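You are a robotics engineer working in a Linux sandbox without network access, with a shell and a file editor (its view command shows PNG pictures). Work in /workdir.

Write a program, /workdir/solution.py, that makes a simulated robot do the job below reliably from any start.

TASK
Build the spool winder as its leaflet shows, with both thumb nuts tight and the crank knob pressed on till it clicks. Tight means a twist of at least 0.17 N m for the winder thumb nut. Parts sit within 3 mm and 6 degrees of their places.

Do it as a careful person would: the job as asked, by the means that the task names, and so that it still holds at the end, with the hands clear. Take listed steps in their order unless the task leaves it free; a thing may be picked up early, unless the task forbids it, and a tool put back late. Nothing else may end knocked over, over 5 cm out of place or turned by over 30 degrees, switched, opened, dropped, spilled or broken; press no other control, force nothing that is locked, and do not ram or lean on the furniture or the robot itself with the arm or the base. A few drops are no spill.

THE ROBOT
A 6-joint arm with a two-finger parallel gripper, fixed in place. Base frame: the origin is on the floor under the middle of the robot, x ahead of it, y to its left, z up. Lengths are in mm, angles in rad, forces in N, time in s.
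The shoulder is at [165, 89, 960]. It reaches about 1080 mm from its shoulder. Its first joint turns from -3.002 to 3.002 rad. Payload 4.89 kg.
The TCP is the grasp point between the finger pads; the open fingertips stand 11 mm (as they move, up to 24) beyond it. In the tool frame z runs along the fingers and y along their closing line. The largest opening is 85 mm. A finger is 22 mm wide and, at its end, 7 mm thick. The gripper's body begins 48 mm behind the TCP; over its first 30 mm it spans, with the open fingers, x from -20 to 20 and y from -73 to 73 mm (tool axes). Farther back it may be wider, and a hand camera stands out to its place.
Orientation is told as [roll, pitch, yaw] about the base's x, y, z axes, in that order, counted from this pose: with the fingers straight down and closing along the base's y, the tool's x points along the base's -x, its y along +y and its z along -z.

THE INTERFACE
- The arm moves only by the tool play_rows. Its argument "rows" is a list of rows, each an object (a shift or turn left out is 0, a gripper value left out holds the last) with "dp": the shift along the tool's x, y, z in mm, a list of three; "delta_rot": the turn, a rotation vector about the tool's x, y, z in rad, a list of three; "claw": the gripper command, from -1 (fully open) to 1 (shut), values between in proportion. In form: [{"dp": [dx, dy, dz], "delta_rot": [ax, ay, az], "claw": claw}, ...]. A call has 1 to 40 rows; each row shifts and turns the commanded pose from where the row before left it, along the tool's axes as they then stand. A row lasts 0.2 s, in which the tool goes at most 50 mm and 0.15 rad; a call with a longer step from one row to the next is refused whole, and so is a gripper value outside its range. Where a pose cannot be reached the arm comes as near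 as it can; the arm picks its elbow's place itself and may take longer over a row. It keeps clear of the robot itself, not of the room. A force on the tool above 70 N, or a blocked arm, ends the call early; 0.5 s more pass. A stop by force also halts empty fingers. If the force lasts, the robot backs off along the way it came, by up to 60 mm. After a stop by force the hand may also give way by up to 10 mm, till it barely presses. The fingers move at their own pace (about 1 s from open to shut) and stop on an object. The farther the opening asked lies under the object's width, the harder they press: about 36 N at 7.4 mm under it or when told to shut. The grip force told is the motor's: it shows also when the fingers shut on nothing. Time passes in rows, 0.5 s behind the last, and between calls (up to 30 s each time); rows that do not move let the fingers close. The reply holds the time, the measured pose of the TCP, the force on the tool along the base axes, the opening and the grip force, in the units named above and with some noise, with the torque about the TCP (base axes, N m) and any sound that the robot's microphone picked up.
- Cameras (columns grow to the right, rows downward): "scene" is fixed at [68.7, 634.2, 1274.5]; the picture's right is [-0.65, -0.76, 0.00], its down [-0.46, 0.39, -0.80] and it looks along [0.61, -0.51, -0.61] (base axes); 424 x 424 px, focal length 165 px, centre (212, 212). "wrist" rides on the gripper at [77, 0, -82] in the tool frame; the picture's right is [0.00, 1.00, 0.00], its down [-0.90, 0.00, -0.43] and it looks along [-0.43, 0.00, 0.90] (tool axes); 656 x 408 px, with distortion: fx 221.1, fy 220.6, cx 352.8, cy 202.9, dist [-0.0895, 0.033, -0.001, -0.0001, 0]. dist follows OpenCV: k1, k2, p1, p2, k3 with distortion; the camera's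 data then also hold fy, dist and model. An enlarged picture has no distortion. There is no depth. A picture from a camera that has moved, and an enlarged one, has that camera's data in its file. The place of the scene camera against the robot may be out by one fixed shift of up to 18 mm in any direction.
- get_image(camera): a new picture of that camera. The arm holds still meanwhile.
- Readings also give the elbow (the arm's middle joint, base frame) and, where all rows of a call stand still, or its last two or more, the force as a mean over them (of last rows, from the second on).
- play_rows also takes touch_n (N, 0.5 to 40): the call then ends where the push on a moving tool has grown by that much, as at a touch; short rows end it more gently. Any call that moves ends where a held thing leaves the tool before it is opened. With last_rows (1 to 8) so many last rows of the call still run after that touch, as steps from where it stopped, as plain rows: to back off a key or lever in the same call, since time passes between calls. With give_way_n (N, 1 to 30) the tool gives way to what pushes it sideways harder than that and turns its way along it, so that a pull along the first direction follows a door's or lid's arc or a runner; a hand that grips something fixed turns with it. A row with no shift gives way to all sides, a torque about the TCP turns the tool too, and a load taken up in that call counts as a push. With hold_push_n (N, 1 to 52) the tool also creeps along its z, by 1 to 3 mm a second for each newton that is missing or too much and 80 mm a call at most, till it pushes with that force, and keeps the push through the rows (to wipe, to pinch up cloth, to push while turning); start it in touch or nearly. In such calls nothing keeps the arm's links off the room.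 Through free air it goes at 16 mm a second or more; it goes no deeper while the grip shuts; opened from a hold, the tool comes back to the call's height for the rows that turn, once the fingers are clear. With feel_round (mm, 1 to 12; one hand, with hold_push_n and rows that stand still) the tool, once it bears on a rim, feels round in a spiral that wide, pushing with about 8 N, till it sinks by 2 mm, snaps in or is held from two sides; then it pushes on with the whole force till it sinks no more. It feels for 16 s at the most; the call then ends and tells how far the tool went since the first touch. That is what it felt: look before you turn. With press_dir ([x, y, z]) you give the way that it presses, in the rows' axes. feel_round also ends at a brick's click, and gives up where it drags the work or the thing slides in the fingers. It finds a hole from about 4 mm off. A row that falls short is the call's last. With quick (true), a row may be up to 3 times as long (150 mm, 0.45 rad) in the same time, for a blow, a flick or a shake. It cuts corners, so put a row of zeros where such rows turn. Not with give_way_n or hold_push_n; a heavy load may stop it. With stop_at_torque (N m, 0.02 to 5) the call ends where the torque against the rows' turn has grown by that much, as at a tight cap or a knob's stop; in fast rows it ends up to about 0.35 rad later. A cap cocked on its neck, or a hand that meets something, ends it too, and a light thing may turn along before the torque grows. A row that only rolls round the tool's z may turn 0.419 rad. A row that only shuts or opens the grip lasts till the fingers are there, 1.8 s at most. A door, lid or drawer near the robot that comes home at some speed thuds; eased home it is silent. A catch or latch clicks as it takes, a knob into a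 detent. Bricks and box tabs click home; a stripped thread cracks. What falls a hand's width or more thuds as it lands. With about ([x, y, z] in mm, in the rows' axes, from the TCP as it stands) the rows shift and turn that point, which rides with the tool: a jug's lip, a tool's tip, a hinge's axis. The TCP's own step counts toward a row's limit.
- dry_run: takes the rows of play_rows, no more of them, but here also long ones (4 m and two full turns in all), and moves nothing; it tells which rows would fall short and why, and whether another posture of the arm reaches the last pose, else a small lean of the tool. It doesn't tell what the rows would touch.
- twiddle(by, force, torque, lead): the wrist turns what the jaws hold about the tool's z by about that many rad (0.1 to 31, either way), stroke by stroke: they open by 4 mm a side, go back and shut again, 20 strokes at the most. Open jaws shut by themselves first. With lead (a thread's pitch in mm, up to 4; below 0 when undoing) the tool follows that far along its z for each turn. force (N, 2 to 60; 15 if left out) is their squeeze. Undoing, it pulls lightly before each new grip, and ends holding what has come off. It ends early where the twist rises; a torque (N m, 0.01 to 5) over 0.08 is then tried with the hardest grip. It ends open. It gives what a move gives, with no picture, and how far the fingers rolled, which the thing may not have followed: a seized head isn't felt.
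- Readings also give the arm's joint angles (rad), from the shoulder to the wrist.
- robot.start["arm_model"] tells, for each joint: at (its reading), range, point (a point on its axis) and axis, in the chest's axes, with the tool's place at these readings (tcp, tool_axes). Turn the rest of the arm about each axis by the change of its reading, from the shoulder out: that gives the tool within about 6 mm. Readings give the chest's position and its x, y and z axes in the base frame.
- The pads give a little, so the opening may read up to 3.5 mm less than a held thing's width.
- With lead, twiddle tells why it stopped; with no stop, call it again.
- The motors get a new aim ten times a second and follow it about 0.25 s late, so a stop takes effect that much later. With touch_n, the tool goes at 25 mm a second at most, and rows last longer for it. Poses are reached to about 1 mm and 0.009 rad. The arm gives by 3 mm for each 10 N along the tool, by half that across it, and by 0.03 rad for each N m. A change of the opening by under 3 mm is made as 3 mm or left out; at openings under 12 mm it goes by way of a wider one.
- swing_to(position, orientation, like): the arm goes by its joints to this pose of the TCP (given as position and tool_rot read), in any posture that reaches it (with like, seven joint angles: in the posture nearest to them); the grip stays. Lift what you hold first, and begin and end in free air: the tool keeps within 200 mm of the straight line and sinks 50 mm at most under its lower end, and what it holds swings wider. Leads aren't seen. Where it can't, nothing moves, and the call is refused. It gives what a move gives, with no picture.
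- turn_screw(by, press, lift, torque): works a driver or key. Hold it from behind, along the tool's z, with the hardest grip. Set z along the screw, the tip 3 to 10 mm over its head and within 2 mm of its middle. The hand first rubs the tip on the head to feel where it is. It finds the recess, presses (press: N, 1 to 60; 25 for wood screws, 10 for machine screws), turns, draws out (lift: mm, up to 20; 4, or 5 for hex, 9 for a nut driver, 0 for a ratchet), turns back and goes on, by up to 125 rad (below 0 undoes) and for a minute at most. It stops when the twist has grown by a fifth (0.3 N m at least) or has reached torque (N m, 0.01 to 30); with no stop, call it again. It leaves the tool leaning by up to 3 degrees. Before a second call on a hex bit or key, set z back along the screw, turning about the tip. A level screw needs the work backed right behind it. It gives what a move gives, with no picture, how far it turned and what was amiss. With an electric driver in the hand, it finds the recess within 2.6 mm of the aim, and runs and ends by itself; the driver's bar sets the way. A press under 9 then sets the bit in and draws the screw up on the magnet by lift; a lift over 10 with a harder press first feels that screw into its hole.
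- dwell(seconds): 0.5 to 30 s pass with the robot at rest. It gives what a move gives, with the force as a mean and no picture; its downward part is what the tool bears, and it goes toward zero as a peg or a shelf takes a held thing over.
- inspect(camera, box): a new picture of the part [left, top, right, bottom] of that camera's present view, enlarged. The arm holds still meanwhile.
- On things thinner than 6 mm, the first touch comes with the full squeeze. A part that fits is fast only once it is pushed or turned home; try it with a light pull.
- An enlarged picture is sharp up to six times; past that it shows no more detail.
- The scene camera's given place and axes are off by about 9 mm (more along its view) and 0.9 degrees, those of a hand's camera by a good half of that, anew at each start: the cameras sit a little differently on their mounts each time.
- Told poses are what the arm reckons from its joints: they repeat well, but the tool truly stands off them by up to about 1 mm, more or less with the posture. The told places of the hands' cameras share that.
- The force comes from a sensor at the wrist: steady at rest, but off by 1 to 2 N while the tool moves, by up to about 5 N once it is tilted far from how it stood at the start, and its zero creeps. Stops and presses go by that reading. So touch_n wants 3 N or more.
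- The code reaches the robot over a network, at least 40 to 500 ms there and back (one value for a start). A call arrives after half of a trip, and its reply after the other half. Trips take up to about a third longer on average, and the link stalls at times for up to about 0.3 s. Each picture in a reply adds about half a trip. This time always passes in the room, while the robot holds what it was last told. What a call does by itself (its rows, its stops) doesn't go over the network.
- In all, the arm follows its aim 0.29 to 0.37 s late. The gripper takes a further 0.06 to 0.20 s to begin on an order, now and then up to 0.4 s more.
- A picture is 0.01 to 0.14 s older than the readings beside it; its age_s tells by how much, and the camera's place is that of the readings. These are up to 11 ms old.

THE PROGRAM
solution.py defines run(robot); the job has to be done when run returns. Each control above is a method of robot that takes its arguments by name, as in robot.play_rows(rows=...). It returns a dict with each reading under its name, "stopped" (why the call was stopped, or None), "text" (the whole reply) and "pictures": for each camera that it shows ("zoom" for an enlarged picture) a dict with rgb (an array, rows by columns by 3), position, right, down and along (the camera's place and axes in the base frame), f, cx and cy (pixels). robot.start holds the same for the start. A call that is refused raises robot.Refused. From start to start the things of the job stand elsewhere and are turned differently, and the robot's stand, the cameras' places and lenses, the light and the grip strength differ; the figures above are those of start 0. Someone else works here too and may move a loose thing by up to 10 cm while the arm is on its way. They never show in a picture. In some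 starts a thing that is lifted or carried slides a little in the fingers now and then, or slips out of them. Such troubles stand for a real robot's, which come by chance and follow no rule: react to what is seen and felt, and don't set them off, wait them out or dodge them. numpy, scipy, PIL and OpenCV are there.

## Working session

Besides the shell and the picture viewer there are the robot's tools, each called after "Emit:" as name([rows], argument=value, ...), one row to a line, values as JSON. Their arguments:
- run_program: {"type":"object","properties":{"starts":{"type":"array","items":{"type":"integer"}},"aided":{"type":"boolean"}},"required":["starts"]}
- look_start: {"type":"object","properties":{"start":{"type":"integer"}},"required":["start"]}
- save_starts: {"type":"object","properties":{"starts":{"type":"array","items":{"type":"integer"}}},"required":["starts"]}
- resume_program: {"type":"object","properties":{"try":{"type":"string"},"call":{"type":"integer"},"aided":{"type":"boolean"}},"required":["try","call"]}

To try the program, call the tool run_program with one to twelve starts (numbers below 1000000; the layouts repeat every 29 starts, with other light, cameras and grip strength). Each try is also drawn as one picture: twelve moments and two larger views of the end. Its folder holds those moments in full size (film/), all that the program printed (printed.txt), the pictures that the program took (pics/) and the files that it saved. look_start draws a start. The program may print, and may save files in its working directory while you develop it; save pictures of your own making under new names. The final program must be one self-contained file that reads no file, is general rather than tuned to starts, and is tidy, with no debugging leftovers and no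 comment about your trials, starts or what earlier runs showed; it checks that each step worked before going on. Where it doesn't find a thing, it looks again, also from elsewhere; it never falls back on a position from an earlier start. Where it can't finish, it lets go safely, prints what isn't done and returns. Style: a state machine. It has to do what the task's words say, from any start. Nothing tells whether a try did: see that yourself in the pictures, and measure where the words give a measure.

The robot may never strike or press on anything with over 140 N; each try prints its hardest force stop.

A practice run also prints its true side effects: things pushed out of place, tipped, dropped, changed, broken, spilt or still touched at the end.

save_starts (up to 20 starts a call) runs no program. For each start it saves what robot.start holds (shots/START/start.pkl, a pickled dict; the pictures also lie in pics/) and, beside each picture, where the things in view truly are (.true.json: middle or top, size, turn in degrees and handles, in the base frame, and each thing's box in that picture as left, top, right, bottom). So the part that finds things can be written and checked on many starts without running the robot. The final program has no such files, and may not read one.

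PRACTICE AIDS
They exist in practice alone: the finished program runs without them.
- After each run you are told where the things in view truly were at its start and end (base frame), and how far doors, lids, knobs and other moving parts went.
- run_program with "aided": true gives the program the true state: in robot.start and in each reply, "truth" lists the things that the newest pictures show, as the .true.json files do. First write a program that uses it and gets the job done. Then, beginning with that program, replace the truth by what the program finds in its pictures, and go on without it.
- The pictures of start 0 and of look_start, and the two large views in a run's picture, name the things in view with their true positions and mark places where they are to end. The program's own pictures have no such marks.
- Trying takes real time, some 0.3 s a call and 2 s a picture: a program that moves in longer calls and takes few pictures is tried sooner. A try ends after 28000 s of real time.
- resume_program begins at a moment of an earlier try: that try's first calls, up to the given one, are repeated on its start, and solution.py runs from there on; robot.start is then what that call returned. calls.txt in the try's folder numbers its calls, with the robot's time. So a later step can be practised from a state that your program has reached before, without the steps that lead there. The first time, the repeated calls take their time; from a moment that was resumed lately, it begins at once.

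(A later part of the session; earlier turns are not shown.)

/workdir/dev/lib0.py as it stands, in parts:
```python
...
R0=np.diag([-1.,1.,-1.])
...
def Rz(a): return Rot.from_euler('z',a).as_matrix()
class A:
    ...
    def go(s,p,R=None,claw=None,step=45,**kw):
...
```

Emit:
run_program(starts=[0], aided=true)

```text
start 0: the program ran to its end; ended at 14 s after 12 calls; force stops 0; side effects: none; picture: runs/003_start0/film.png
truly, at the start (base frame, mm): steel axle middle [806.0, 100.0, 776.0], turned -45.0 degrees; steel axle middle [836.0, 71.0, 776.0], turned -45.0 degrees; steel axle middle [865.0, 41.0, 776.0], turned -45.0 degrees; steel axle middle [895.0, 11.0, 776.0], turned -45.0 degrees; gear spacer middle [730.0, 66.0, 755.0], turned 128.0 degrees; gear spacer middle [675.0, -187.0, 755.0], turned -155.0 degrees; bridge pillar middle [795.0, -40.0, 766.0], turned 31.0 degrees; crank gear middle [396.0, 454.0, 779.0], turned -45.0 degrees; double gear middle [281.0, 394.0, 765.0], turned 85.0 degrees; idler gear middle [438.0, 300.0, 759.0], turned 57.0 degrees; spindle gear middle [323.0, 211.0, 773.0], turned -117.0 degrees; gear bridge middle [497.0, 84.0, 764.0], turned -45.0 degrees; winder crank middle [633.0, -98.0, 763.0], turned 34.0 degrees; spool hub middle [742.0, -147.0, 780.0], turned -45.0 degrees; winder thumb nut middle [721.0, -62.0, 756.0], turned -154.0 degrees; crank knob middle [917.0, 96.0, 750.0], turned -129.0 degrees
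truly, at the end (base frame, mm): steel axle middle [806.0, 100.0, 776.0], turned -45.0 degrees; steel axle middle [836.0, 71.0, 776.0], turned -45.0 degrees; steel axle middle [865.0, 41.0, 776.0], turned -45.0 degrees; gear spacer middle [730.0, 66.0, 755.0], turned 128.0 degrees; gear spacer middle [675.0, -187.0, 755.0], turned -155.0 degrees; bridge pillar middle [795.0, -40.0, 766.0], turned 31.0 degrees; bridge pillar middle [989.0, 60.0, 757.0], turned -105.0 degrees; crank gear middle [396.0, 454.0, 779.0], turned -45.0 degrees; double gear middle [281.0, 394.0, 765.0], turned 85.0 degrees; idler gear middle [438.0, 300.0, 759.0], turned 57.0 degrees; spindle gear middle [323.0, 211.0, 773.0], turned -117.0 degrees; gear bridge middle [497.0, 84.0, 764.0], turned -45.0 degrees; winder crank middle [633.0, -98.0, 763.0], turned 34.0 degrees; spool hub middle [742.0, -147.0, 780.0], turned -45.0 degrees; guide post middle [925.0, -18.0, 810.0], turned -45.0 degrees; winder thumb nut middle [721.0, -62.0, 756.0], turned -154.0 degrees
go [ 566.  150. 1100.] -> [566.1, 149.0, 1100.9] [-0.002, -0.005, 0.785] None 4.0 [-0.5, -0.4, -0.1]
clock: 4.0
position: [566.1, 149.0, 1100.9]
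tool_rot: [-0.002, -0.005, 0.785]
force: [-0.5, -0.4, -0.1]
ft_torque: [0.07, -0.08, -0.01]
opening: 85.3
finger_force: 0.1
joint angles: [0.028, 0.045, 0.0, 1.632, 1.682, 1.569, -0.756]
elbow: [79.1, 8.0, 1385.1]
joints allow a turn about the tool's z of: [3.665, -2.269]
chest position: [0.3, 0.1, 960.0]
chest axes: [[1.0, 0.0, 0.0], [0.0, 1.0, 0.0], [0.0, 0.0, 1.0]]
dict_keys(['stopped', 'text', 'clock', 'position', 'tool_rot', 'force', 'ft_torque', 'opening', 'finger_force', 'joint angles', 'elbow', "joints allow a turn about the tool's z of", 'chest position', 'chest axes', 'truth', 'pictures'])
taken
dict_keys(['stopped', 'text', 'taken', 'truth', 'pictures'])
go [ 813.5  114.6 1030. ] -> [812.8, 114.5, 1028.7] [0.003, -0.594, 0.787] None 6.7 [-0.1, 1.0, -1.6]
1.29 times; it has an f, cx and cy of its own
{'position': array([ 735.7,   37.6, 1053.6]), 'right': array([-0.7108,  0.7034,  0.0028]), 'down': array([0.3585, 0.3589, 0.8618]), 'along': array([ 0.6052,  0.6136, -0.5073]), 'f': 285.2, 'cx': 331.8, 'cy': 209.1, 'age_s': 0.118, 'rgb': (412, 656, 3)}
go [742.8 -26.8 950. ] -> [743.6, -26.4, 950.1] [0.0, 0.436, 0.782] None 9.7 [-0.7, 0.0, 0.4]
go [566. 150. 950.] -> [564.8, 149.8, 950.2] [-0.005, 0.44, 0.78] None 11.9 [-1.5, 0.6, -0.5]
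go [389.2 326.8 950. ] -> [388.9, 326.1, 950.9] [0.002, 0.442, 0.792] None 14.3 [-1.5, 0.1, 0.4]
```

```bash
cd /workdir; ls -R runs/003_start0; cat runs/003_start0/calls.txt
```

```text
runs/003_start0:
calls.txt
film
film.png
pics
printed.txt
solution.py

runs/003_start0/film:
00_0s.png
01_0s.png
02_7s.png
03_7s.png
04_7s.png
05_7s.png
06_7s.png
07_14s.png
08_14s.png
09_14s.png
10_14s.png
11_14s.png

runs/003_start0/pics:
000_scene.json
000_scene.png
000_wrist.json
000_wrist.png
002_wrist.json
002_wrist.png
005_wrist.json
005_wrist.png
006_zoom.json
006_zoom.png
007_scene.json
007_scene.png
009_wrist.json
009_wrist.png
011_wrist.json
011_wrist.png
014_wrist.json
014_wrist.png
1 4.0 s play_rows
2 4.2 s get_image
3 6.7 s play_rows
4 6.8 s get_image
5 7.0 s inspect
6 7.2 s get_image
7 9.7 s play_rows
8 9.8 s get_image
9 11.9 s play_rows
10 12.0 s get_image
11 14.3 s play_rows
12 14.4 s get_image
```

View /workdir/runs/003_start0/film.png

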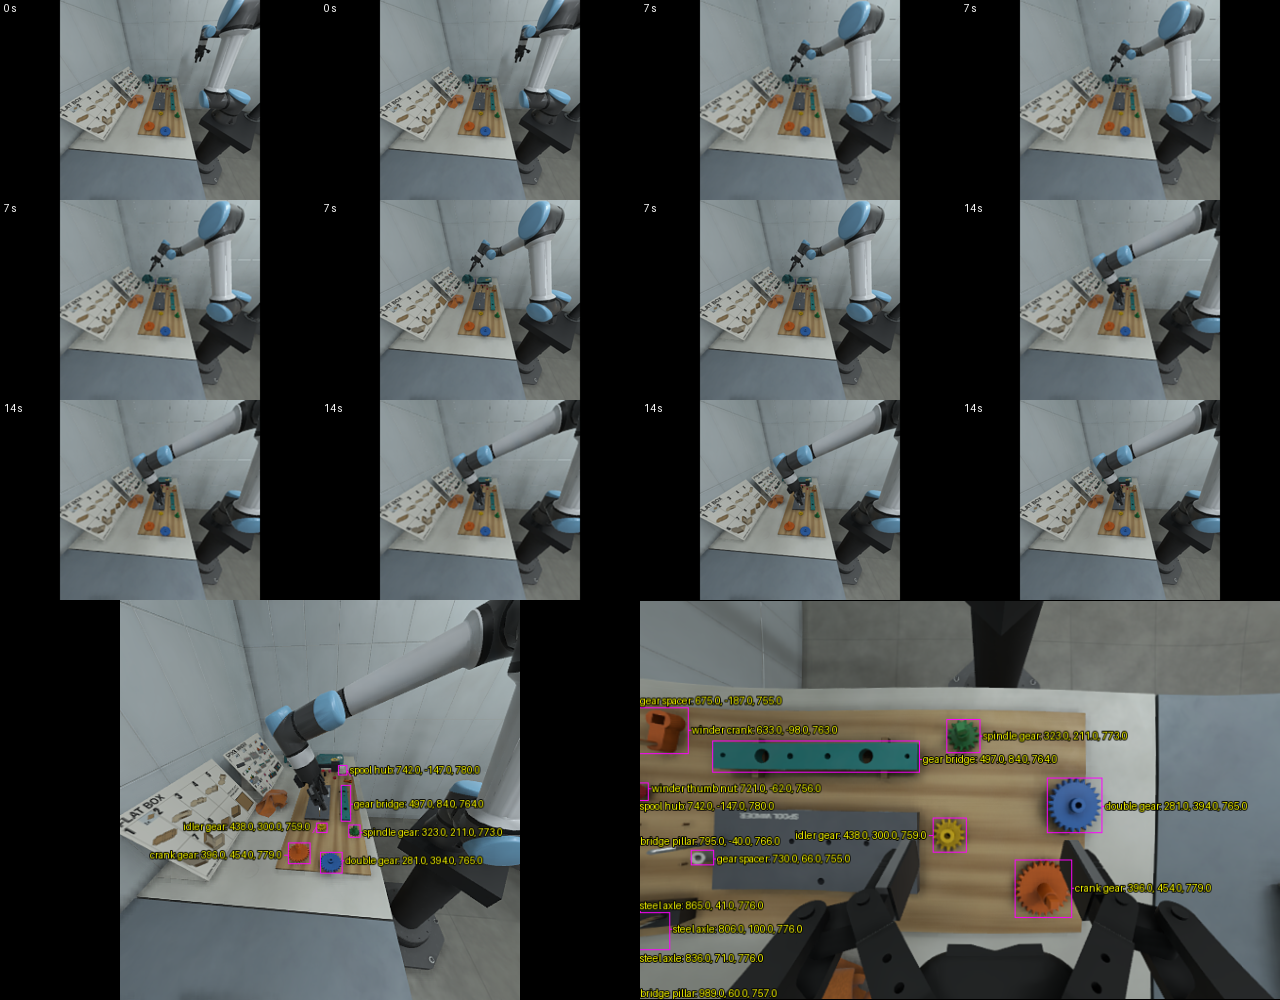

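```bash
cd /workdir; python3 -c "
import cv2,numpy as np
ims=[cv2.imread(f'runs/003_start0/pics/{n}.png')[:408] for n in ['002_wrist','005_wrist','006_zoom','009_wrist','011_wrist','014_wrist']]
ims=[i[::-1,::-1] for i in ims]
cv2.imwrite('tmp/a.png',np.vstack([np.hstack(ims[i*2:i*2+2]) for i in range(3)]))
"
```

```text
(no output)
```

View /workdir/tmp/a.png

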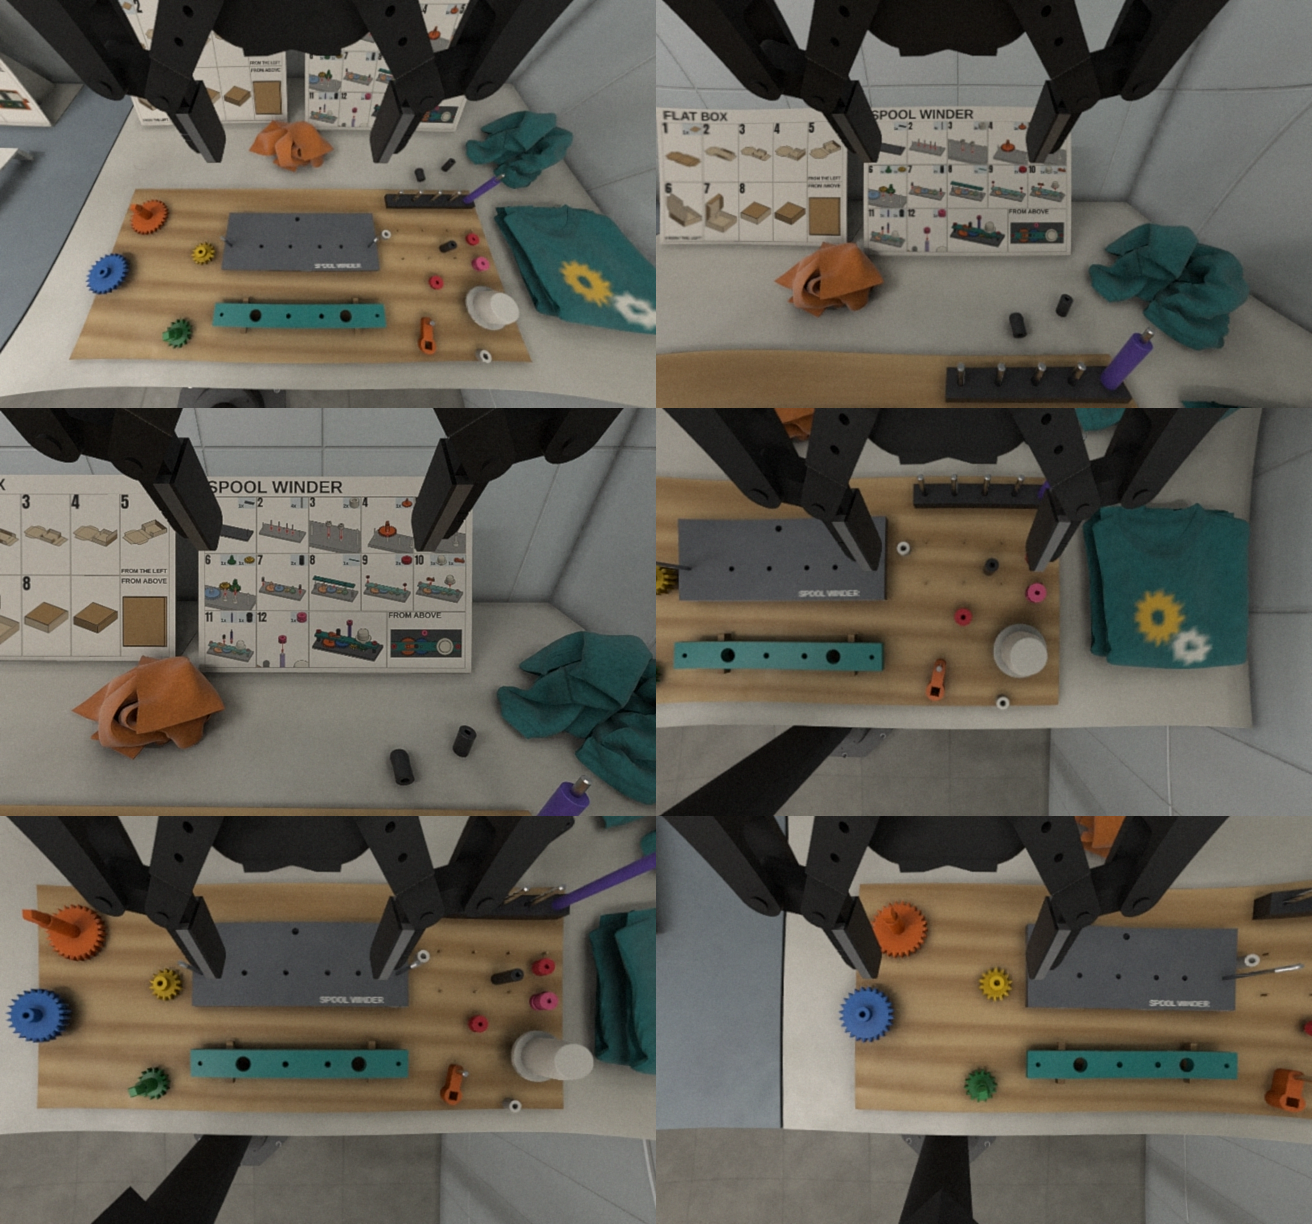

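```bash
cd /workdir; cat dev/lib0.py > solution.py; cat >> solution.py <<'EOF'
def run(robot):
    a=A(robot)
    yaw=np.radians(45)
    u=np.array([np.cos(-yaw),np.sin(-yaw),0]); v=np.array([np.cos(yaw),np.sin(yaw),0])
    c=np.array([566.,150.,0])
    Z=np.array([0,0,1.])
    Rt=Rz(yaw)@Rot.from_euler('y',-1.0).as_matrix()@R0
    a.go(c+u*200+v*150+Z*1030,Rt)
    a.go(c+u*200+v*290+Z*1010,Rt)
    r=robot.get_image(camera='wrist')
    for y in (60,130,200):
      for x in (200,310,420):
        r=robot.inspect(camera='wrist',box=[x,y,x+120,y+75]); print(r['text'])
EOF
```

```text
(no output)
```

Emit:
run_program(starts=[0])

```text
start 0: the program ran to its end; ended at 7 s after 12 calls; force stops 0; side effects: none; picture: runs/004_start0/film.png
truly, at the start (base frame, mm): steel axle middle [806.0, 100.0, 776.0], turned -45.0 degrees; steel axle middle [836.0, 71.0, 776.0], turned -45.0 degrees; steel axle middle [865.0, 41.0, 776.0], turned -45.0 degrees; steel axle middle [895.0, 11.0, 776.0], turned -45.0 degrees; gear spacer middle [730.0, 66.0, 755.0], turned 128.0 degrees; gear spacer middle [675.0, -187.0, 755.0], turned -155.0 degrees; bridge pillar middle [795.0, -40.0, 766.0], turned 31.0 degrees; crank gear middle [396.0, 454.0, 779.0], turned -45.0 degrees; double gear middle [281.0, 394.0, 765.0], turned 85.0 degrees; idler gear middle [438.0, 300.0, 759.0], turned 57.0 degrees; spindle gear middle [323.0, 211.0, 773.0], turned -117.0 degrees; gear bridge middle [497.0, 84.0, 764.0], turned -45.0 degrees; winder crank middle [633.0, -98.0, 763.0], turned 34.0 degrees; spool hub middle [742.0, -147.0, 780.0], turned -45.0 degrees; winder thumb nut middle [721.0, -62.0, 756.0], turned -154.0 degrees; crank knob middle [917.0,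 96.0, 750.0], turned -129.0 degrees
truly, at the end (base frame, mm): crank gear middle [396.0, 454.0, 779.0], turned -45.0 degrees; double gear middle [281.0, 394.0, 765.0], turned 85.0 degrees; idler gear middle [438.0, 300.0, 759.0], turned 57.0 degrees; spindle gear middle [323.0, 211.0, 773.0], turned -117.0 degrees; gear bridge middle [497.0, 84.0, 764.0], turned -45.0 degrees; spool hub middle [742.0, -147.0, 780.0], turned -45.0 degrees; winder leaflet middle [1041.0, 318.0, 873.0], turned -45.0 degrees; towel middle [753.0, 359.0, 767.0], its own corners [[711.0, 317.0, 741.0], [804.0, 311.0, 759.0], [724.0, 299.0, 790.0], [671.0, 451.0, 741.0]], 22% lying open; winder base middle [595.0, 181.0, 786.0], turned -45.0 degrees; teal t-shirt middle [1168.0, -37.0, 775.0], its own corners (two of the hem, then the upper outer ends) [[1228.0, -62.0, 741.0], [1159.0, -60.0, 741.0], [1100.0, 47.0, 741.0], [1178.0, 8.0, 741.0]], the middle of its top edge [1172.0, -10.0, 816.0], 17% lying open; winder kit board middle [566.0, 150.0, 751.0], turned -45.0 degrees
go [ 813.5  114.6 1030. ] -> [813.3, 115.5, 1030.3] [0.002, -1.0, 0.785] None 3.6 [0.6, 0.2, -2.5]
go [ 912.5  213.6 1010. ] -> [912.8, 213.5, 1009.3] [0.002, -0.996, 0.787] None 5.2 [0.2, 0.5, -2.5]
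4.98 times; it has an f, cx and cy of its own
5.12 times; it has an f, cx and cy of its own
4.96 times; it has an f, cx and cy of its own
5.17 times; it has an f, cx and cy of its own
5.37 times; it has an f, cx and cy of its own
5.04 times; it has an f, cx and cy of its own
5.16 times; it has an f, cx and cy of its own
5.37 times; it has an f, cx and cy of its own
5.03 times; it has an f, cx and cy of its own
```

```bash
cd /workdir; ls runs/004_start0/pics; python3 -c "
import cv2,numpy as np,glob
fs=sorted(glob.glob('runs/004_start0/pics/*zoom.png'))
ims=[cv2.resize(cv2.imread(f),(656,410))[::-1,::-1] for f in fs][::-1]
cv2.imwrite('tmp/a.png',np.vstack([np.hstack(ims[i*3:i*3+3]) for i in range(3)]))
f=sorted(glob.glob('runs/004_start0/pics/*wrist.png'))[-1]
cv2.imwrite('tmp/b.png',cv2.imread(f))
"
```

```text
000_scene.json
000_scene.png
000_wrist.json
000_wrist.png
004_wrist.json
004_wrist.png
005_zoom.json
005_zoom.png
006_zoom.json
006_zoom.png
007_zoom.json
007_zoom.png
008_zoom.json
008_zoom.png
009_zoom.json
009_zoom.png
010_zoom.json
010_zoom.png
011_zoom.json
011_zoom.png
012_zoom.json
012_zoom.png
013_zoom.json
013_zoom.png
```

View /workdir/tmp/a.png

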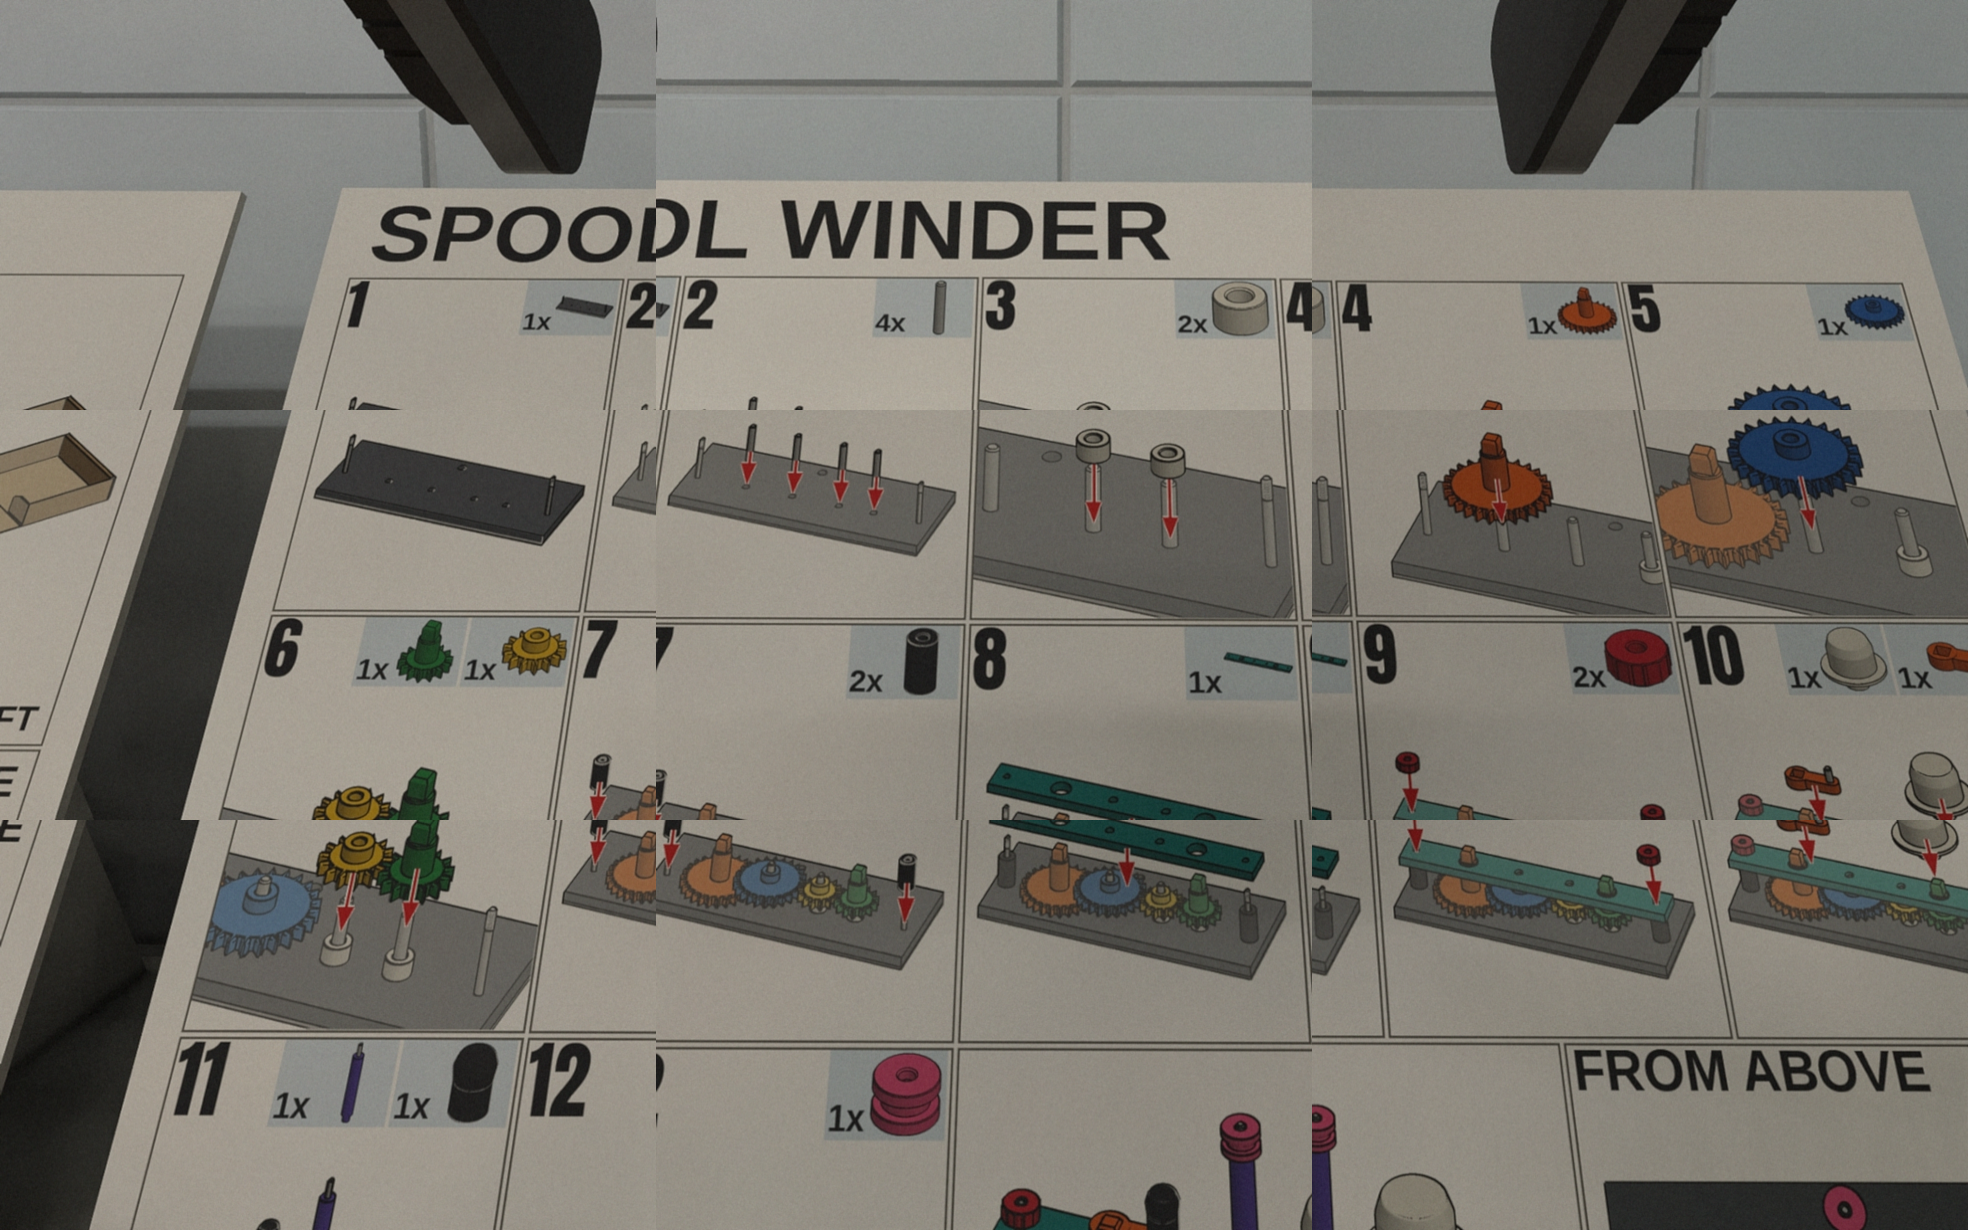

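View /workdir/tmp/b.png

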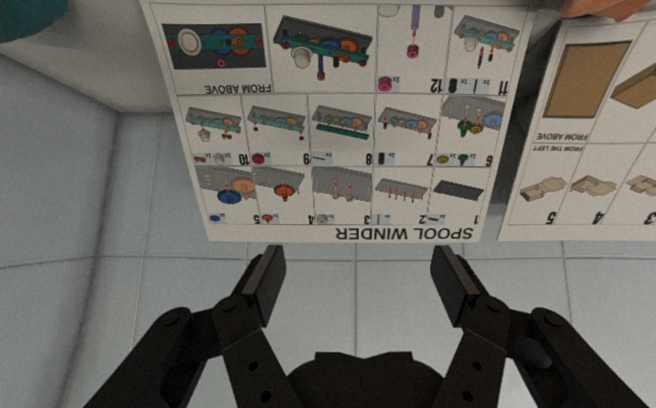

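```bash
cd /workdir; cat dev/lib0.py > solution.py; cat >> solution.py <<'EOF'
def run(robot):
    a=A(robot)
    yaw=np.radians(45)
    u=np.array([np.cos(-yaw),np.sin(-yaw),0]); v=np.array([np.cos(yaw),np.sin(yaw),0])
    c=np.array([566.,150.,0])
    Z=np.array([0,0,1.])
    Rt=Rz(yaw)@Rot.from_euler('y',-1.0).as_matrix()@R0
    a.go(c+u*200+v*150+Z*1030,Rt)
    a.go(c+u*200+v*290+Z*1010,Rt)
    for b in ([150,0,280,81],[260,0,390,81],[360,0,520,100],[165,90,285,165]):
        r=robot.inspect(camera='wrist',box=b); print(r['text'])
EOF
```

```text
(no output)
```

Emit:
run_program(starts=[0], aided=true)

```text
start 0: the program ran to its end; ended at 6 s after 6 calls; force stops 0; side effects: none; picture: runs/005_start0/film.png
truly, at the start (base frame, mm): steel axle middle [806.0, 100.0, 776.0], turned -45.0 degrees; steel axle middle [836.0, 71.0, 776.0], turned -45.0 degrees; steel axle middle [865.0, 41.0, 776.0], turned -45.0 degrees; steel axle middle [895.0, 11.0, 776.0], turned -45.0 degrees; gear spacer middle [730.0, 66.0, 755.0], turned 128.0 degrees; gear spacer middle [675.0, -187.0, 755.0], turned -155.0 degrees; bridge pillar middle [795.0, -40.0, 766.0], turned 31.0 degrees; crank gear middle [396.0, 454.0, 779.0], turned -45.0 degrees; double gear middle [281.0, 394.0, 765.0], turned 85.0 degrees; idler gear middle [438.0, 300.0, 759.0], turned 57.0 degrees; spindle gear middle [323.0, 211.0, 773.0], turned -117.0 degrees; gear bridge middle [497.0, 84.0, 764.0], turned -45.0 degrees; winder crank middle [633.0, -98.0, 763.0], turned 34.0 degrees; spool hub middle [742.0, -147.0, 780.0], turned -45.0 degrees; winder thumb nut middle [721.0, -62.0, 756.0], turned -154.0 degrees; crank knob middle [917.0, 96.0, 750.0], turned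 -129.0 degrees
truly, at the end (base frame, mm): crank gear middle [396.0, 454.0, 779.0], turned -45.0 degrees; double gear middle [281.0, 394.0, 765.0], turned 85.0 degrees; idler gear middle [438.0, 300.0, 759.0], turned 57.0 degrees; spindle gear middle [323.0, 211.0, 773.0], turned -117.0 degrees; gear bridge middle [497.0, 84.0, 764.0], turned -45.0 degrees; spool hub middle [742.0, -147.0, 780.0], turned -45.0 degrees; winder leaflet middle [1041.0, 318.0, 873.0], turned -45.0 degrees; towel middle [753.0, 359.0, 767.0], its own corners [[711.0, 317.0, 741.0], [804.0, 311.0, 759.0], [724.0, 299.0, 790.0], [671.0, 451.0, 741.0]], 22% lying open; winder base middle [595.0, 181.0, 786.0], turned -45.0 degrees; teal t-shirt middle [1168.0, -37.0, 775.0], its own corners (two of the hem, then the upper outer ends) [[1228.0, -62.0, 741.0], [1159.0, -60.0, 741.0], [1100.0, 47.0, 741.0], [1178.0, 8.0, 741.0]], the middle of its top edge [1172.0, -10.0, 816.0], 17% lying open; winder kit board middle [566.0, 150.0, 751.0], turned -45.0 degrees
go [ 813.5  114.6 1030. ] -> [813.3, 115.4, 1029.9] [-0.002, -0.996, 0.785] None 3.3 [0.5, 0.9, -2.9]
go [ 912.5  213.6 1010. ] -> [912.5, 213.4, 1010.5] [0.007, -1.002, 0.784] None 4.9 [0.9, 0.2, -3.1]
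4.60 times; it has an f, cx and cy of its own
4.56 times; it has an f, cx and cy of its own
3.73 times; it has an f, cx and cy of its own
5.02 times; it has an f, cx and cy of its own
```

```bash
cd /workdir; python3 -c "
import cv2,numpy as np,glob
fs=sorted(glob.glob('runs/005_start0/pics/*zoom.png'))
ims=[cv2.resize(cv2.imread(f),(984,615),interpolation=cv2.INTER_CUBIC)[::-1,::-1] for f in fs][::-1]
cv2.imwrite('tmp/a.png',(np.vstack([np.hstack(ims[i*2:i*2+2]) for i in range(2)])*1.5).clip(0,255))
"
```

```text
[ WARN:0@0.157] global loadsave.cpp:1063 imwrite_ Unsupported depth image for selected encoder is fallbacked to CV_8U.
```

View /workdir/tmp/a.png

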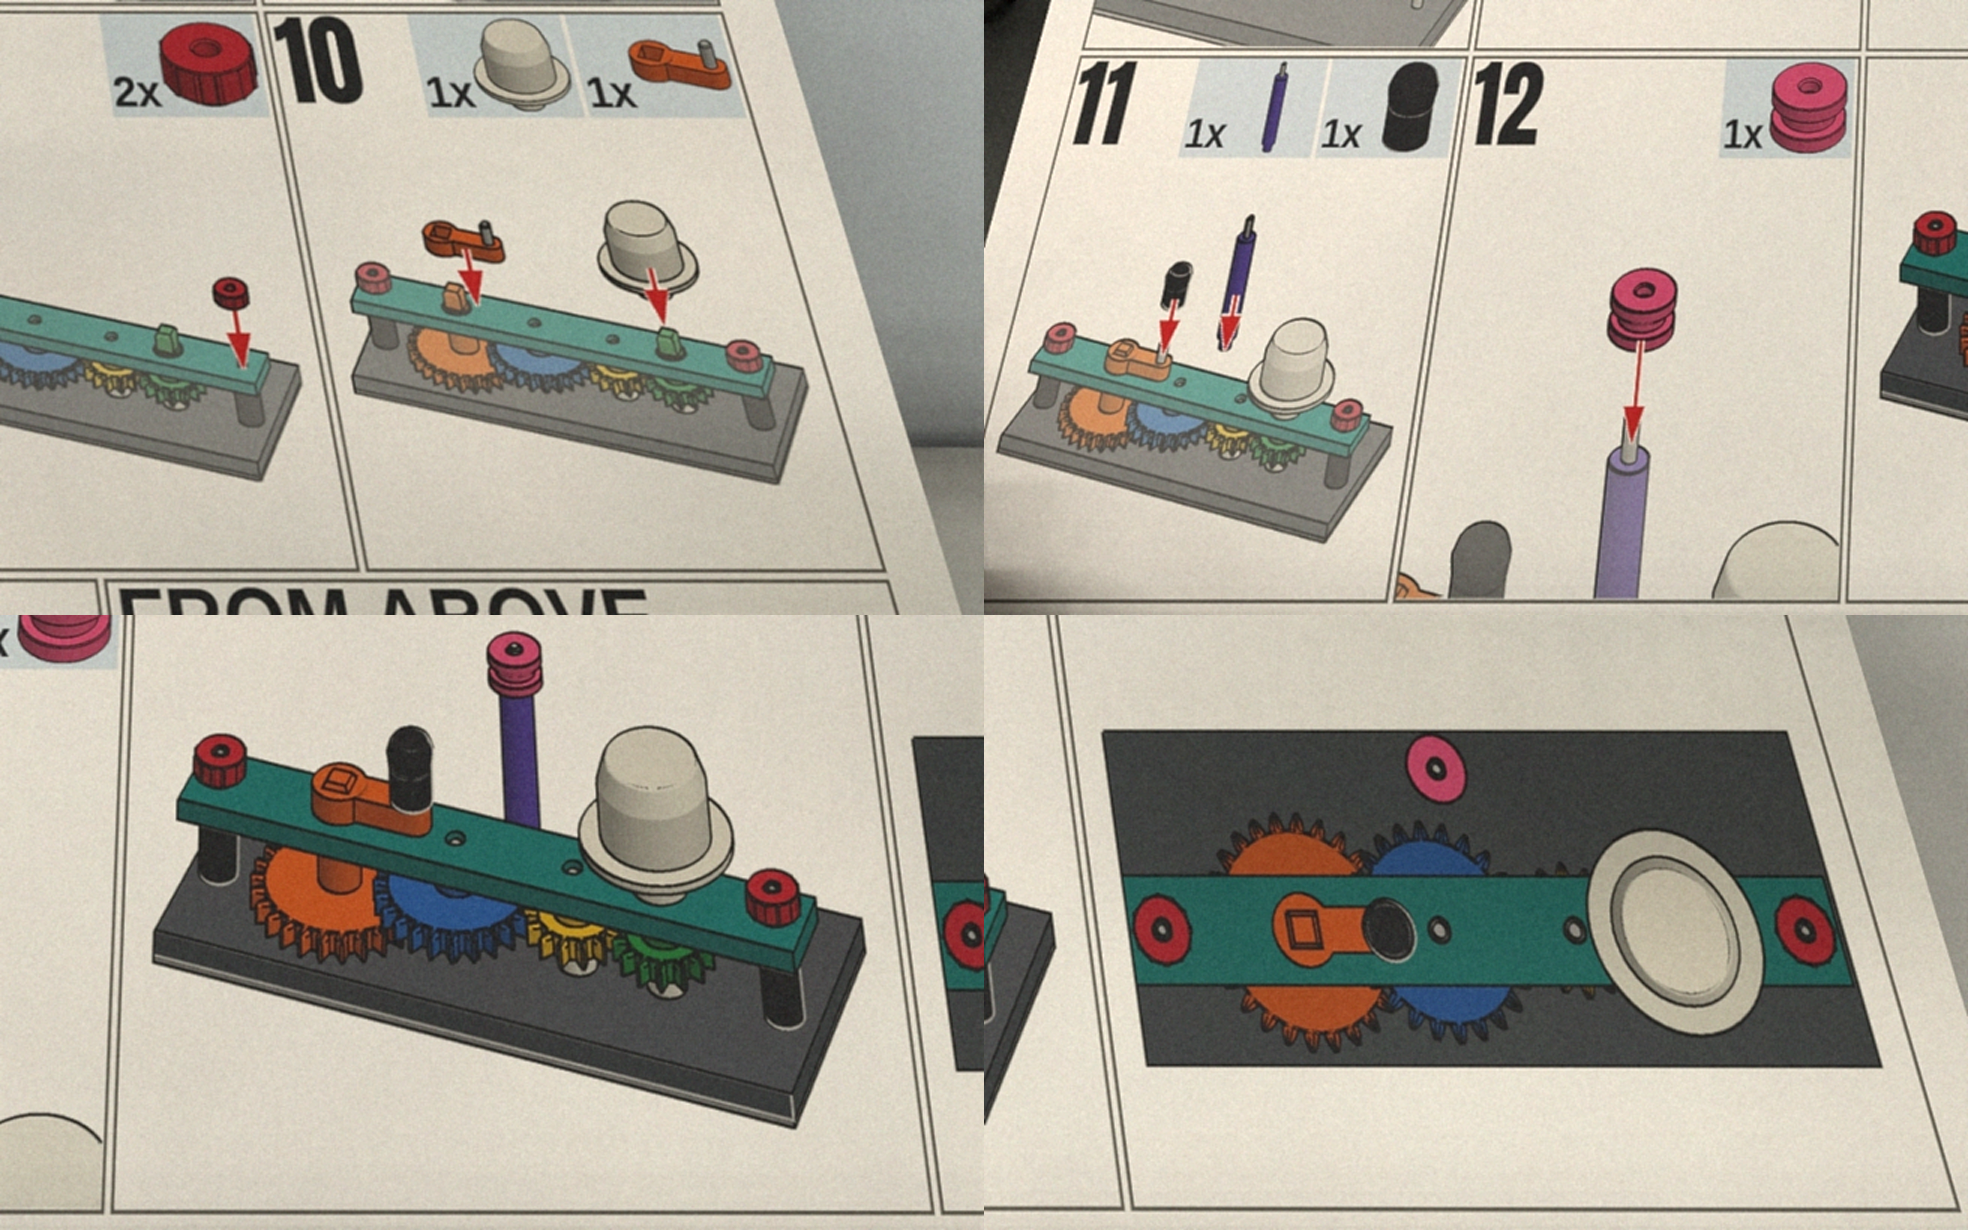

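```bash
cd /workdir
cat dev/lib0.py > solution.py; cat >> solution.py <<'EOF'
import time
def run(robot):
    a=A(robot)
    yaw=np.radians(45)
    u=np.array([np.cos(-yaw),np.sin(-yaw),0]); v=np.array([np.cos(yaw),np.sin(yaw),0])
    c=np.array([566.,150.,0])
    Z=np.array([0,0,1.])
    R=Rz(yaw)@R0
    a.go(c+Z*950,R)
    def pr(tag,rows,**kw):
        t=time.time()
        r=robot.play_rows(rows=rows,**kw); a.last=r
        print(tag,r['position'],r['tool_rot'],r['force'],r['clock'],r['opening'],round(time.time()-t,2))
    for i in range(3): pr('zero',[{}])
    for i in range(3):
        r=robot.dwell(seconds=0.5); print('dwell',r['position'],r['tool_rot'],r['force'],r['clock'])
    for i in range(4): pr('z+0.3',[{'dp':[0,0,0.3]}])
    for i in range(4): pr('z+1',[{'dp':[0,0,1]}])
    for i in range(4): pr('z+5',[{'dp':[0,0,5]}])
    for i in range(4): pr('z-5,00',[{'dp':[0,0,-5]},{},{}])
    for i in range(3): pr('z+20',[{'dp':[0,0,20]}]); pr('z-20',[{'dp':[0,0,-20]}])
    for i in range(3): pr('x+.5',[{'dp':[.5,0,0]}])
    for i in range(3): pr('rx.003',[{'delta_rot':[.003,0,0]}])
    for i in range(6): a.go(c+Z*950,R)
    for cl in (-0.5,0,0.5,0.8,1,-1):
        pr('claw %s'%cl,[{'claw':cl}])
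        t=time.time(); r=robot.get_image(camera='wrist'); print(time.time()-t)
    print(r['pictures']['wrist']['position'])
EOF
```

```text
(no output)
```

Emit:
run_program(starts=[0], aided=true)

```text
start 0: the program ran to its end; ended at 57 s after 53 calls; force stops 0; side effects: none; picture: runs/006_start0/film.png
truly, at the start (base frame, mm): steel axle middle [806.0, 100.0, 776.0], turned -45.0 degrees; steel axle middle [836.0, 71.0, 776.0], turned -45.0 degrees; steel axle middle [865.0, 41.0, 776.0], turned -45.0 degrees; steel axle middle [895.0, 11.0, 776.0], turned -45.0 degrees; gear spacer middle [730.0, 66.0, 755.0], turned 128.0 degrees; gear spacer middle [675.0, -187.0, 755.0], turned -155.0 degrees; bridge pillar middle [795.0, -40.0, 766.0], turned 31.0 degrees; crank gear middle [396.0, 454.0, 779.0], turned -45.0 degrees; double gear middle [281.0, 394.0, 765.0], turned 85.0 degrees; idler gear middle [438.0, 300.0, 759.0], turned 57.0 degrees; spindle gear middle [323.0, 211.0, 773.0], turned -117.0 degrees; gear bridge middle [497.0, 84.0, 764.0], turned -45.0 degrees; winder crank middle [633.0, -98.0, 763.0], turned 34.0 degrees; spool hub middle [742.0, -147.0, 780.0], turned -45.0 degrees; winder thumb nut middle [721.0, -62.0, 756.0], turned -154.0 degrees; crank knob middle [917.0, 96.0, 750.0], turned -129.0 degrees
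truly, at the end (base frame, mm): steel axle middle [806.0, 100.0, 776.0], turned -45.0 degrees; steel axle middle [836.0, 71.0, 776.0], turned -45.0 degrees; steel axle middle [865.0, 41.0, 776.0], turned -45.0 degrees; steel axle middle [895.0, 11.0, 776.0], turned -45.0 degrees; gear spacer middle [730.0, 66.0, 755.0], turned 128.0 degrees; gear spacer middle [675.0, -187.0, 755.0], turned -155.0 degrees; bridge pillar middle [795.0, -40.0, 766.0], turned 31.0 degrees; bridge pillar middle [989.0, 60.0, 757.0], turned -105.0 degrees; crank gear middle [396.0, 454.0, 779.0], turned -45.0 degrees; double gear middle [281.0, 394.0, 765.0], turned 85.0 degrees; idler gear middle [438.0, 300.0, 759.0], turned 57.0 degrees; spindle gear middle [323.0, 211.0, 773.0], turned -117.0 degrees; gear bridge middle [497.0, 84.0, 764.0], turned -45.0 degrees; winder crank middle [633.0, -98.0, 763.0], turned 34.0 degrees; spool hub middle [742.0, -147.0, 780.0], turned -45.0 degrees; guide post middle [925.0, -18.0, 810.0], turned -45.0 degrees
[566.0, 150.4, 929.1] [-0.004, 0.0, 0.785] [-0.3, 0.2, -0.7] 24.6 85.3 0.55
z-5,00 [566.0, 150.3, 934.5] [-0.004, 0.0, 0.785] [-0.5, 0.5, -0.4] 26.0 85.3 0.35
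z-5,00 [565.9, 150.4, 939.6] [-0.004, 0.0, 0.785] [-0.1, 0.3, -0.3] 27.3 85.3 0.34
z-5,00 [566.3, 150.4, 944.8] [-0.004, 0.0, 0.785] [-0.3, 0.3, -0.2] 28.7 85.3 0.31
z+20 [565.8, 150.4, 924.3] [-0.004, 0.0, 0.785] [0.7, 0.2, -0.4] 29.7 85.3 0.42
z-20 [565.8, 150.2, 944.3] [-0.005, 0.0, 0.785] [-0.9, -0.4, -0.5] 30.7 85.3 0.26
z+20 [565.7, 150.4, 924.1] [-0.004, 0.0, 0.785] [0.6, 0.5, -0.8] 31.7 85.3 0.26
z-20 [566.2, 149.8, 944.3] [-0.005, 0.0, 0.785] [-0.1, 1.2, 0.1] 32.7 85.3 0.25
z+20 [565.8, 150.3, 924.5] [-0.004, 0.0, 0.785] [0.4, 0.6, -0.3] 33.7 85.3 0.26
z-20 [565.6, 150.5, 944.2] [-0.005, 0.0, 0.785] [-0.2, 0.6, -0.8] 34.6 85.3 0.27
x+.5 [565.6, 150.5, 944.1] [-0.004, 0.0, 0.785] [-0.2, 1.0, -0.8] 35.6 85.3 0.35
x+.5 [564.9, 149.5, 944.1] [-0.004, 0.0, 0.785] [-0.3, 0.5, -0.6] 36.6 85.3 0.27
x+.5 [565.0, 149.5, 944.1] [-0.004, 0.0, 0.785] [-0.4, 0.2, -0.2] 37.6 85.3 0.29
rx.003 [565.0, 149.5, 944.1] [-0.004, 0.0, 0.785] [-0.4, 0.3, -0.4] 38.5 85.3 0.26
rx.003 [565.0, 149.5, 944.1] [-0.004, 0.0, 0.785] [-0.4, 0.5, -0.4] 39.5 85.3 0.26
rx.003 [565.0, 149.5, 944.1] [-0.004, 0.0, 0.785] [-0.5, 0.6, -0.3] 40.5 85.3 0.25
go [566. 150. 950.] -> [566.5, 149.7, 950.0] [-0.004, 0.0, 0.785] None 41.5 [-0.7, 0.5, -0.7]
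go [566. 150. 950.] -> [565.5, 150.3, 950.5] [-0.004, 0.0, 0.785] None 42.4 [-0.7, 0.4, -1.0]
go [566. 150. 950.] -> [566.5, 149.6, 949.2] [0.005, 0.0, 0.785] None 43.4 [-0.5, 0.2, 0.2]
go [566. 150. 950.] -> [565.6, 150.3, 950.3] [-0.003, 0.0, 0.785] None 44.4 [-0.4, -0.2, -0.2]
go [566. 150. 950.] -> [566.3, 149.6, 950.4] [-0.003, 0.0, 0.785] None 45.4 [0.0, 0.1, -0.1]
go [566. 150. 950.] -> [565.7, 150.4, 950.5] [0.005, 0.0, 0.785] None 46.4 [-0.3, -0.3, -0.3]
claw -0.5 [565.7, 150.4, 950.5] [0.005, 0.0, 0.785] [0.2, -0.3, -0.5] 47.8 64.4 0.47
0.5446479320526123
claw 0 [565.7, 150.4, 950.5] [0.005, 0.0, 0.785] [-0.1, 0.1, -0.4] 49.4 42.5 0.33
0.4040350914001465
claw 0.5 [565.7, 150.4, 950.5] [0.005, 0.0, 0.785] [0.1, -0.3, -0.2] 50.9 21.2 0.35
0.440962553024292
claw 0.8 [565.7, 150.4, 950.5] [0.005, 0.002, 0.785] [-0.1, -0.2, -0.3] 52.5 8.6 0.38
0.5700182914733887
claw 1 [565.7, 150.4, 950.5] [0.005, 0.0, 0.785] [-0.2, 0.0, -0.3] 53.9 0.0 0.35
0.4209606647491455
claw -1 [565.7, 150.4, 950.5] [0.005, 0.0, 0.785] [-0.1, -0.4, -0.4] 56.3 85.3 0.49
0.5124881267547607
[ 511.1   96.9 1032.3]
```

```bash
cd /workdir; head -20 runs/006_start0/printed.txt; python3 -c "
import cv2,numpy as np,glob
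fs=sorted(glob.glob('runs/006_start0/pics/*wrist.png'))[1:]
ims=[cv2.imread(f) for f in fs]
cv2.imwrite('tmp/a.png',np.vstack([np.hstack(ims[i*2:i*2+2]) for i in range(3)]))
"
```

```text
go [566. 150. 950.] -> [566.8, 149.6, 949.4] [-0.004, 0.0, 0.785] None 4.0 [-0.4, -0.3, 0.1]
zero [566.2, 150.2, 949.4] [-0.004, 0.0, 0.785] [-0.6, 0.3, -0.2] 5.9 85.3 0.46
zero [566.2, 150.2, 949.4] [-0.004, 0.0, 0.785] [-0.1, 0.3, -0.2] 6.9 85.3 0.38
zero [566.2, 150.2, 949.4] [-0.004, 0.0, 0.785] [-0.4, 0.2, -0.5] 7.9 85.3 0.24
dwell [566.2, 150.2, 949.4] [-0.004, 0.0, 0.785] [-0.3, -0.1, -0.1] 9.0
dwell [566.2, 150.2, 949.4] [-0.004, 0.0, 0.785] [-0.5, 0.4, -0.1] 10.3
dwell [566.2, 150.2, 949.4] [-0.004, 0.0, 0.785] [-0.1, -0.1, -0.1] 11.4
z+0.3 [566.2, 150.2, 949.4] [-0.004, 0.0, 0.785] [-0.4, 0.1, -0.2] 12.4 85.3 0.33
z+0.3 [566.2, 150.2, 949.4] [-0.004, 0.0, 0.785] [-0.4, 0.3, -0.2] 13.4 85.3 0.25
z+0.3 [566.2, 150.4, 948.5] [-0.004, 0.0, 0.785] [-0.4, -0.1, 0.0] 14.4 85.3 0.26
z+0.3 [566.2, 150.4, 948.5] [-0.004, 0.0, 0.785] [-0.3, 0.0, 0.2] 15.3 85.3 0.25
z+1 [566.2, 150.3, 947.6] [-0.004, 0.0, 0.785] [-0.3, 0.0, 0.0] 16.3 85.3 0.25
z+1 [566.2, 150.3, 946.5] [-0.004, 0.0, 0.785] [-0.4, 0.1, 0.0] 17.3 85.3 0.25
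z+1 [566.0, 150.4, 945.6] [-0.004, 0.0, 0.785] [-0.2, 0.3, 0.3] 18.3 85.3 0.45
z+1 [566.1, 150.1, 944.4] [-0.004, 0.0, 0.785] [0.1, 0.7, 0.5] 19.3 85.3 0.28
z+5 [566.0, 150.3, 939.3] [-0.004, 0.0, 0.785] [0.3, 0.2, -0.1] 20.3 85.3 0.3
z+5 [566.3, 150.4, 934.0] [-0.004, 0.0, 0.785] [-0.4, 0.6, -0.4] 21.2 85.3 0.29
z+5 [566.1, 150.3, 929.2] [-0.004, 0.0, 0.785] [0.2, 0.1, 0.0] 22.2 85.3 0.28
z+5 [566.2, 150.4, 924.1] [-0.004, 0.0, 0.785] [-0.6, 0.5, -0.4] 23.2 85.3 0.29
z-5,00 [566.0, 150.4, 929.1] [-0.004, 0.0, 0.785] [-0.3, 0.2, -0.7] 24.6 85.3 0.55
```

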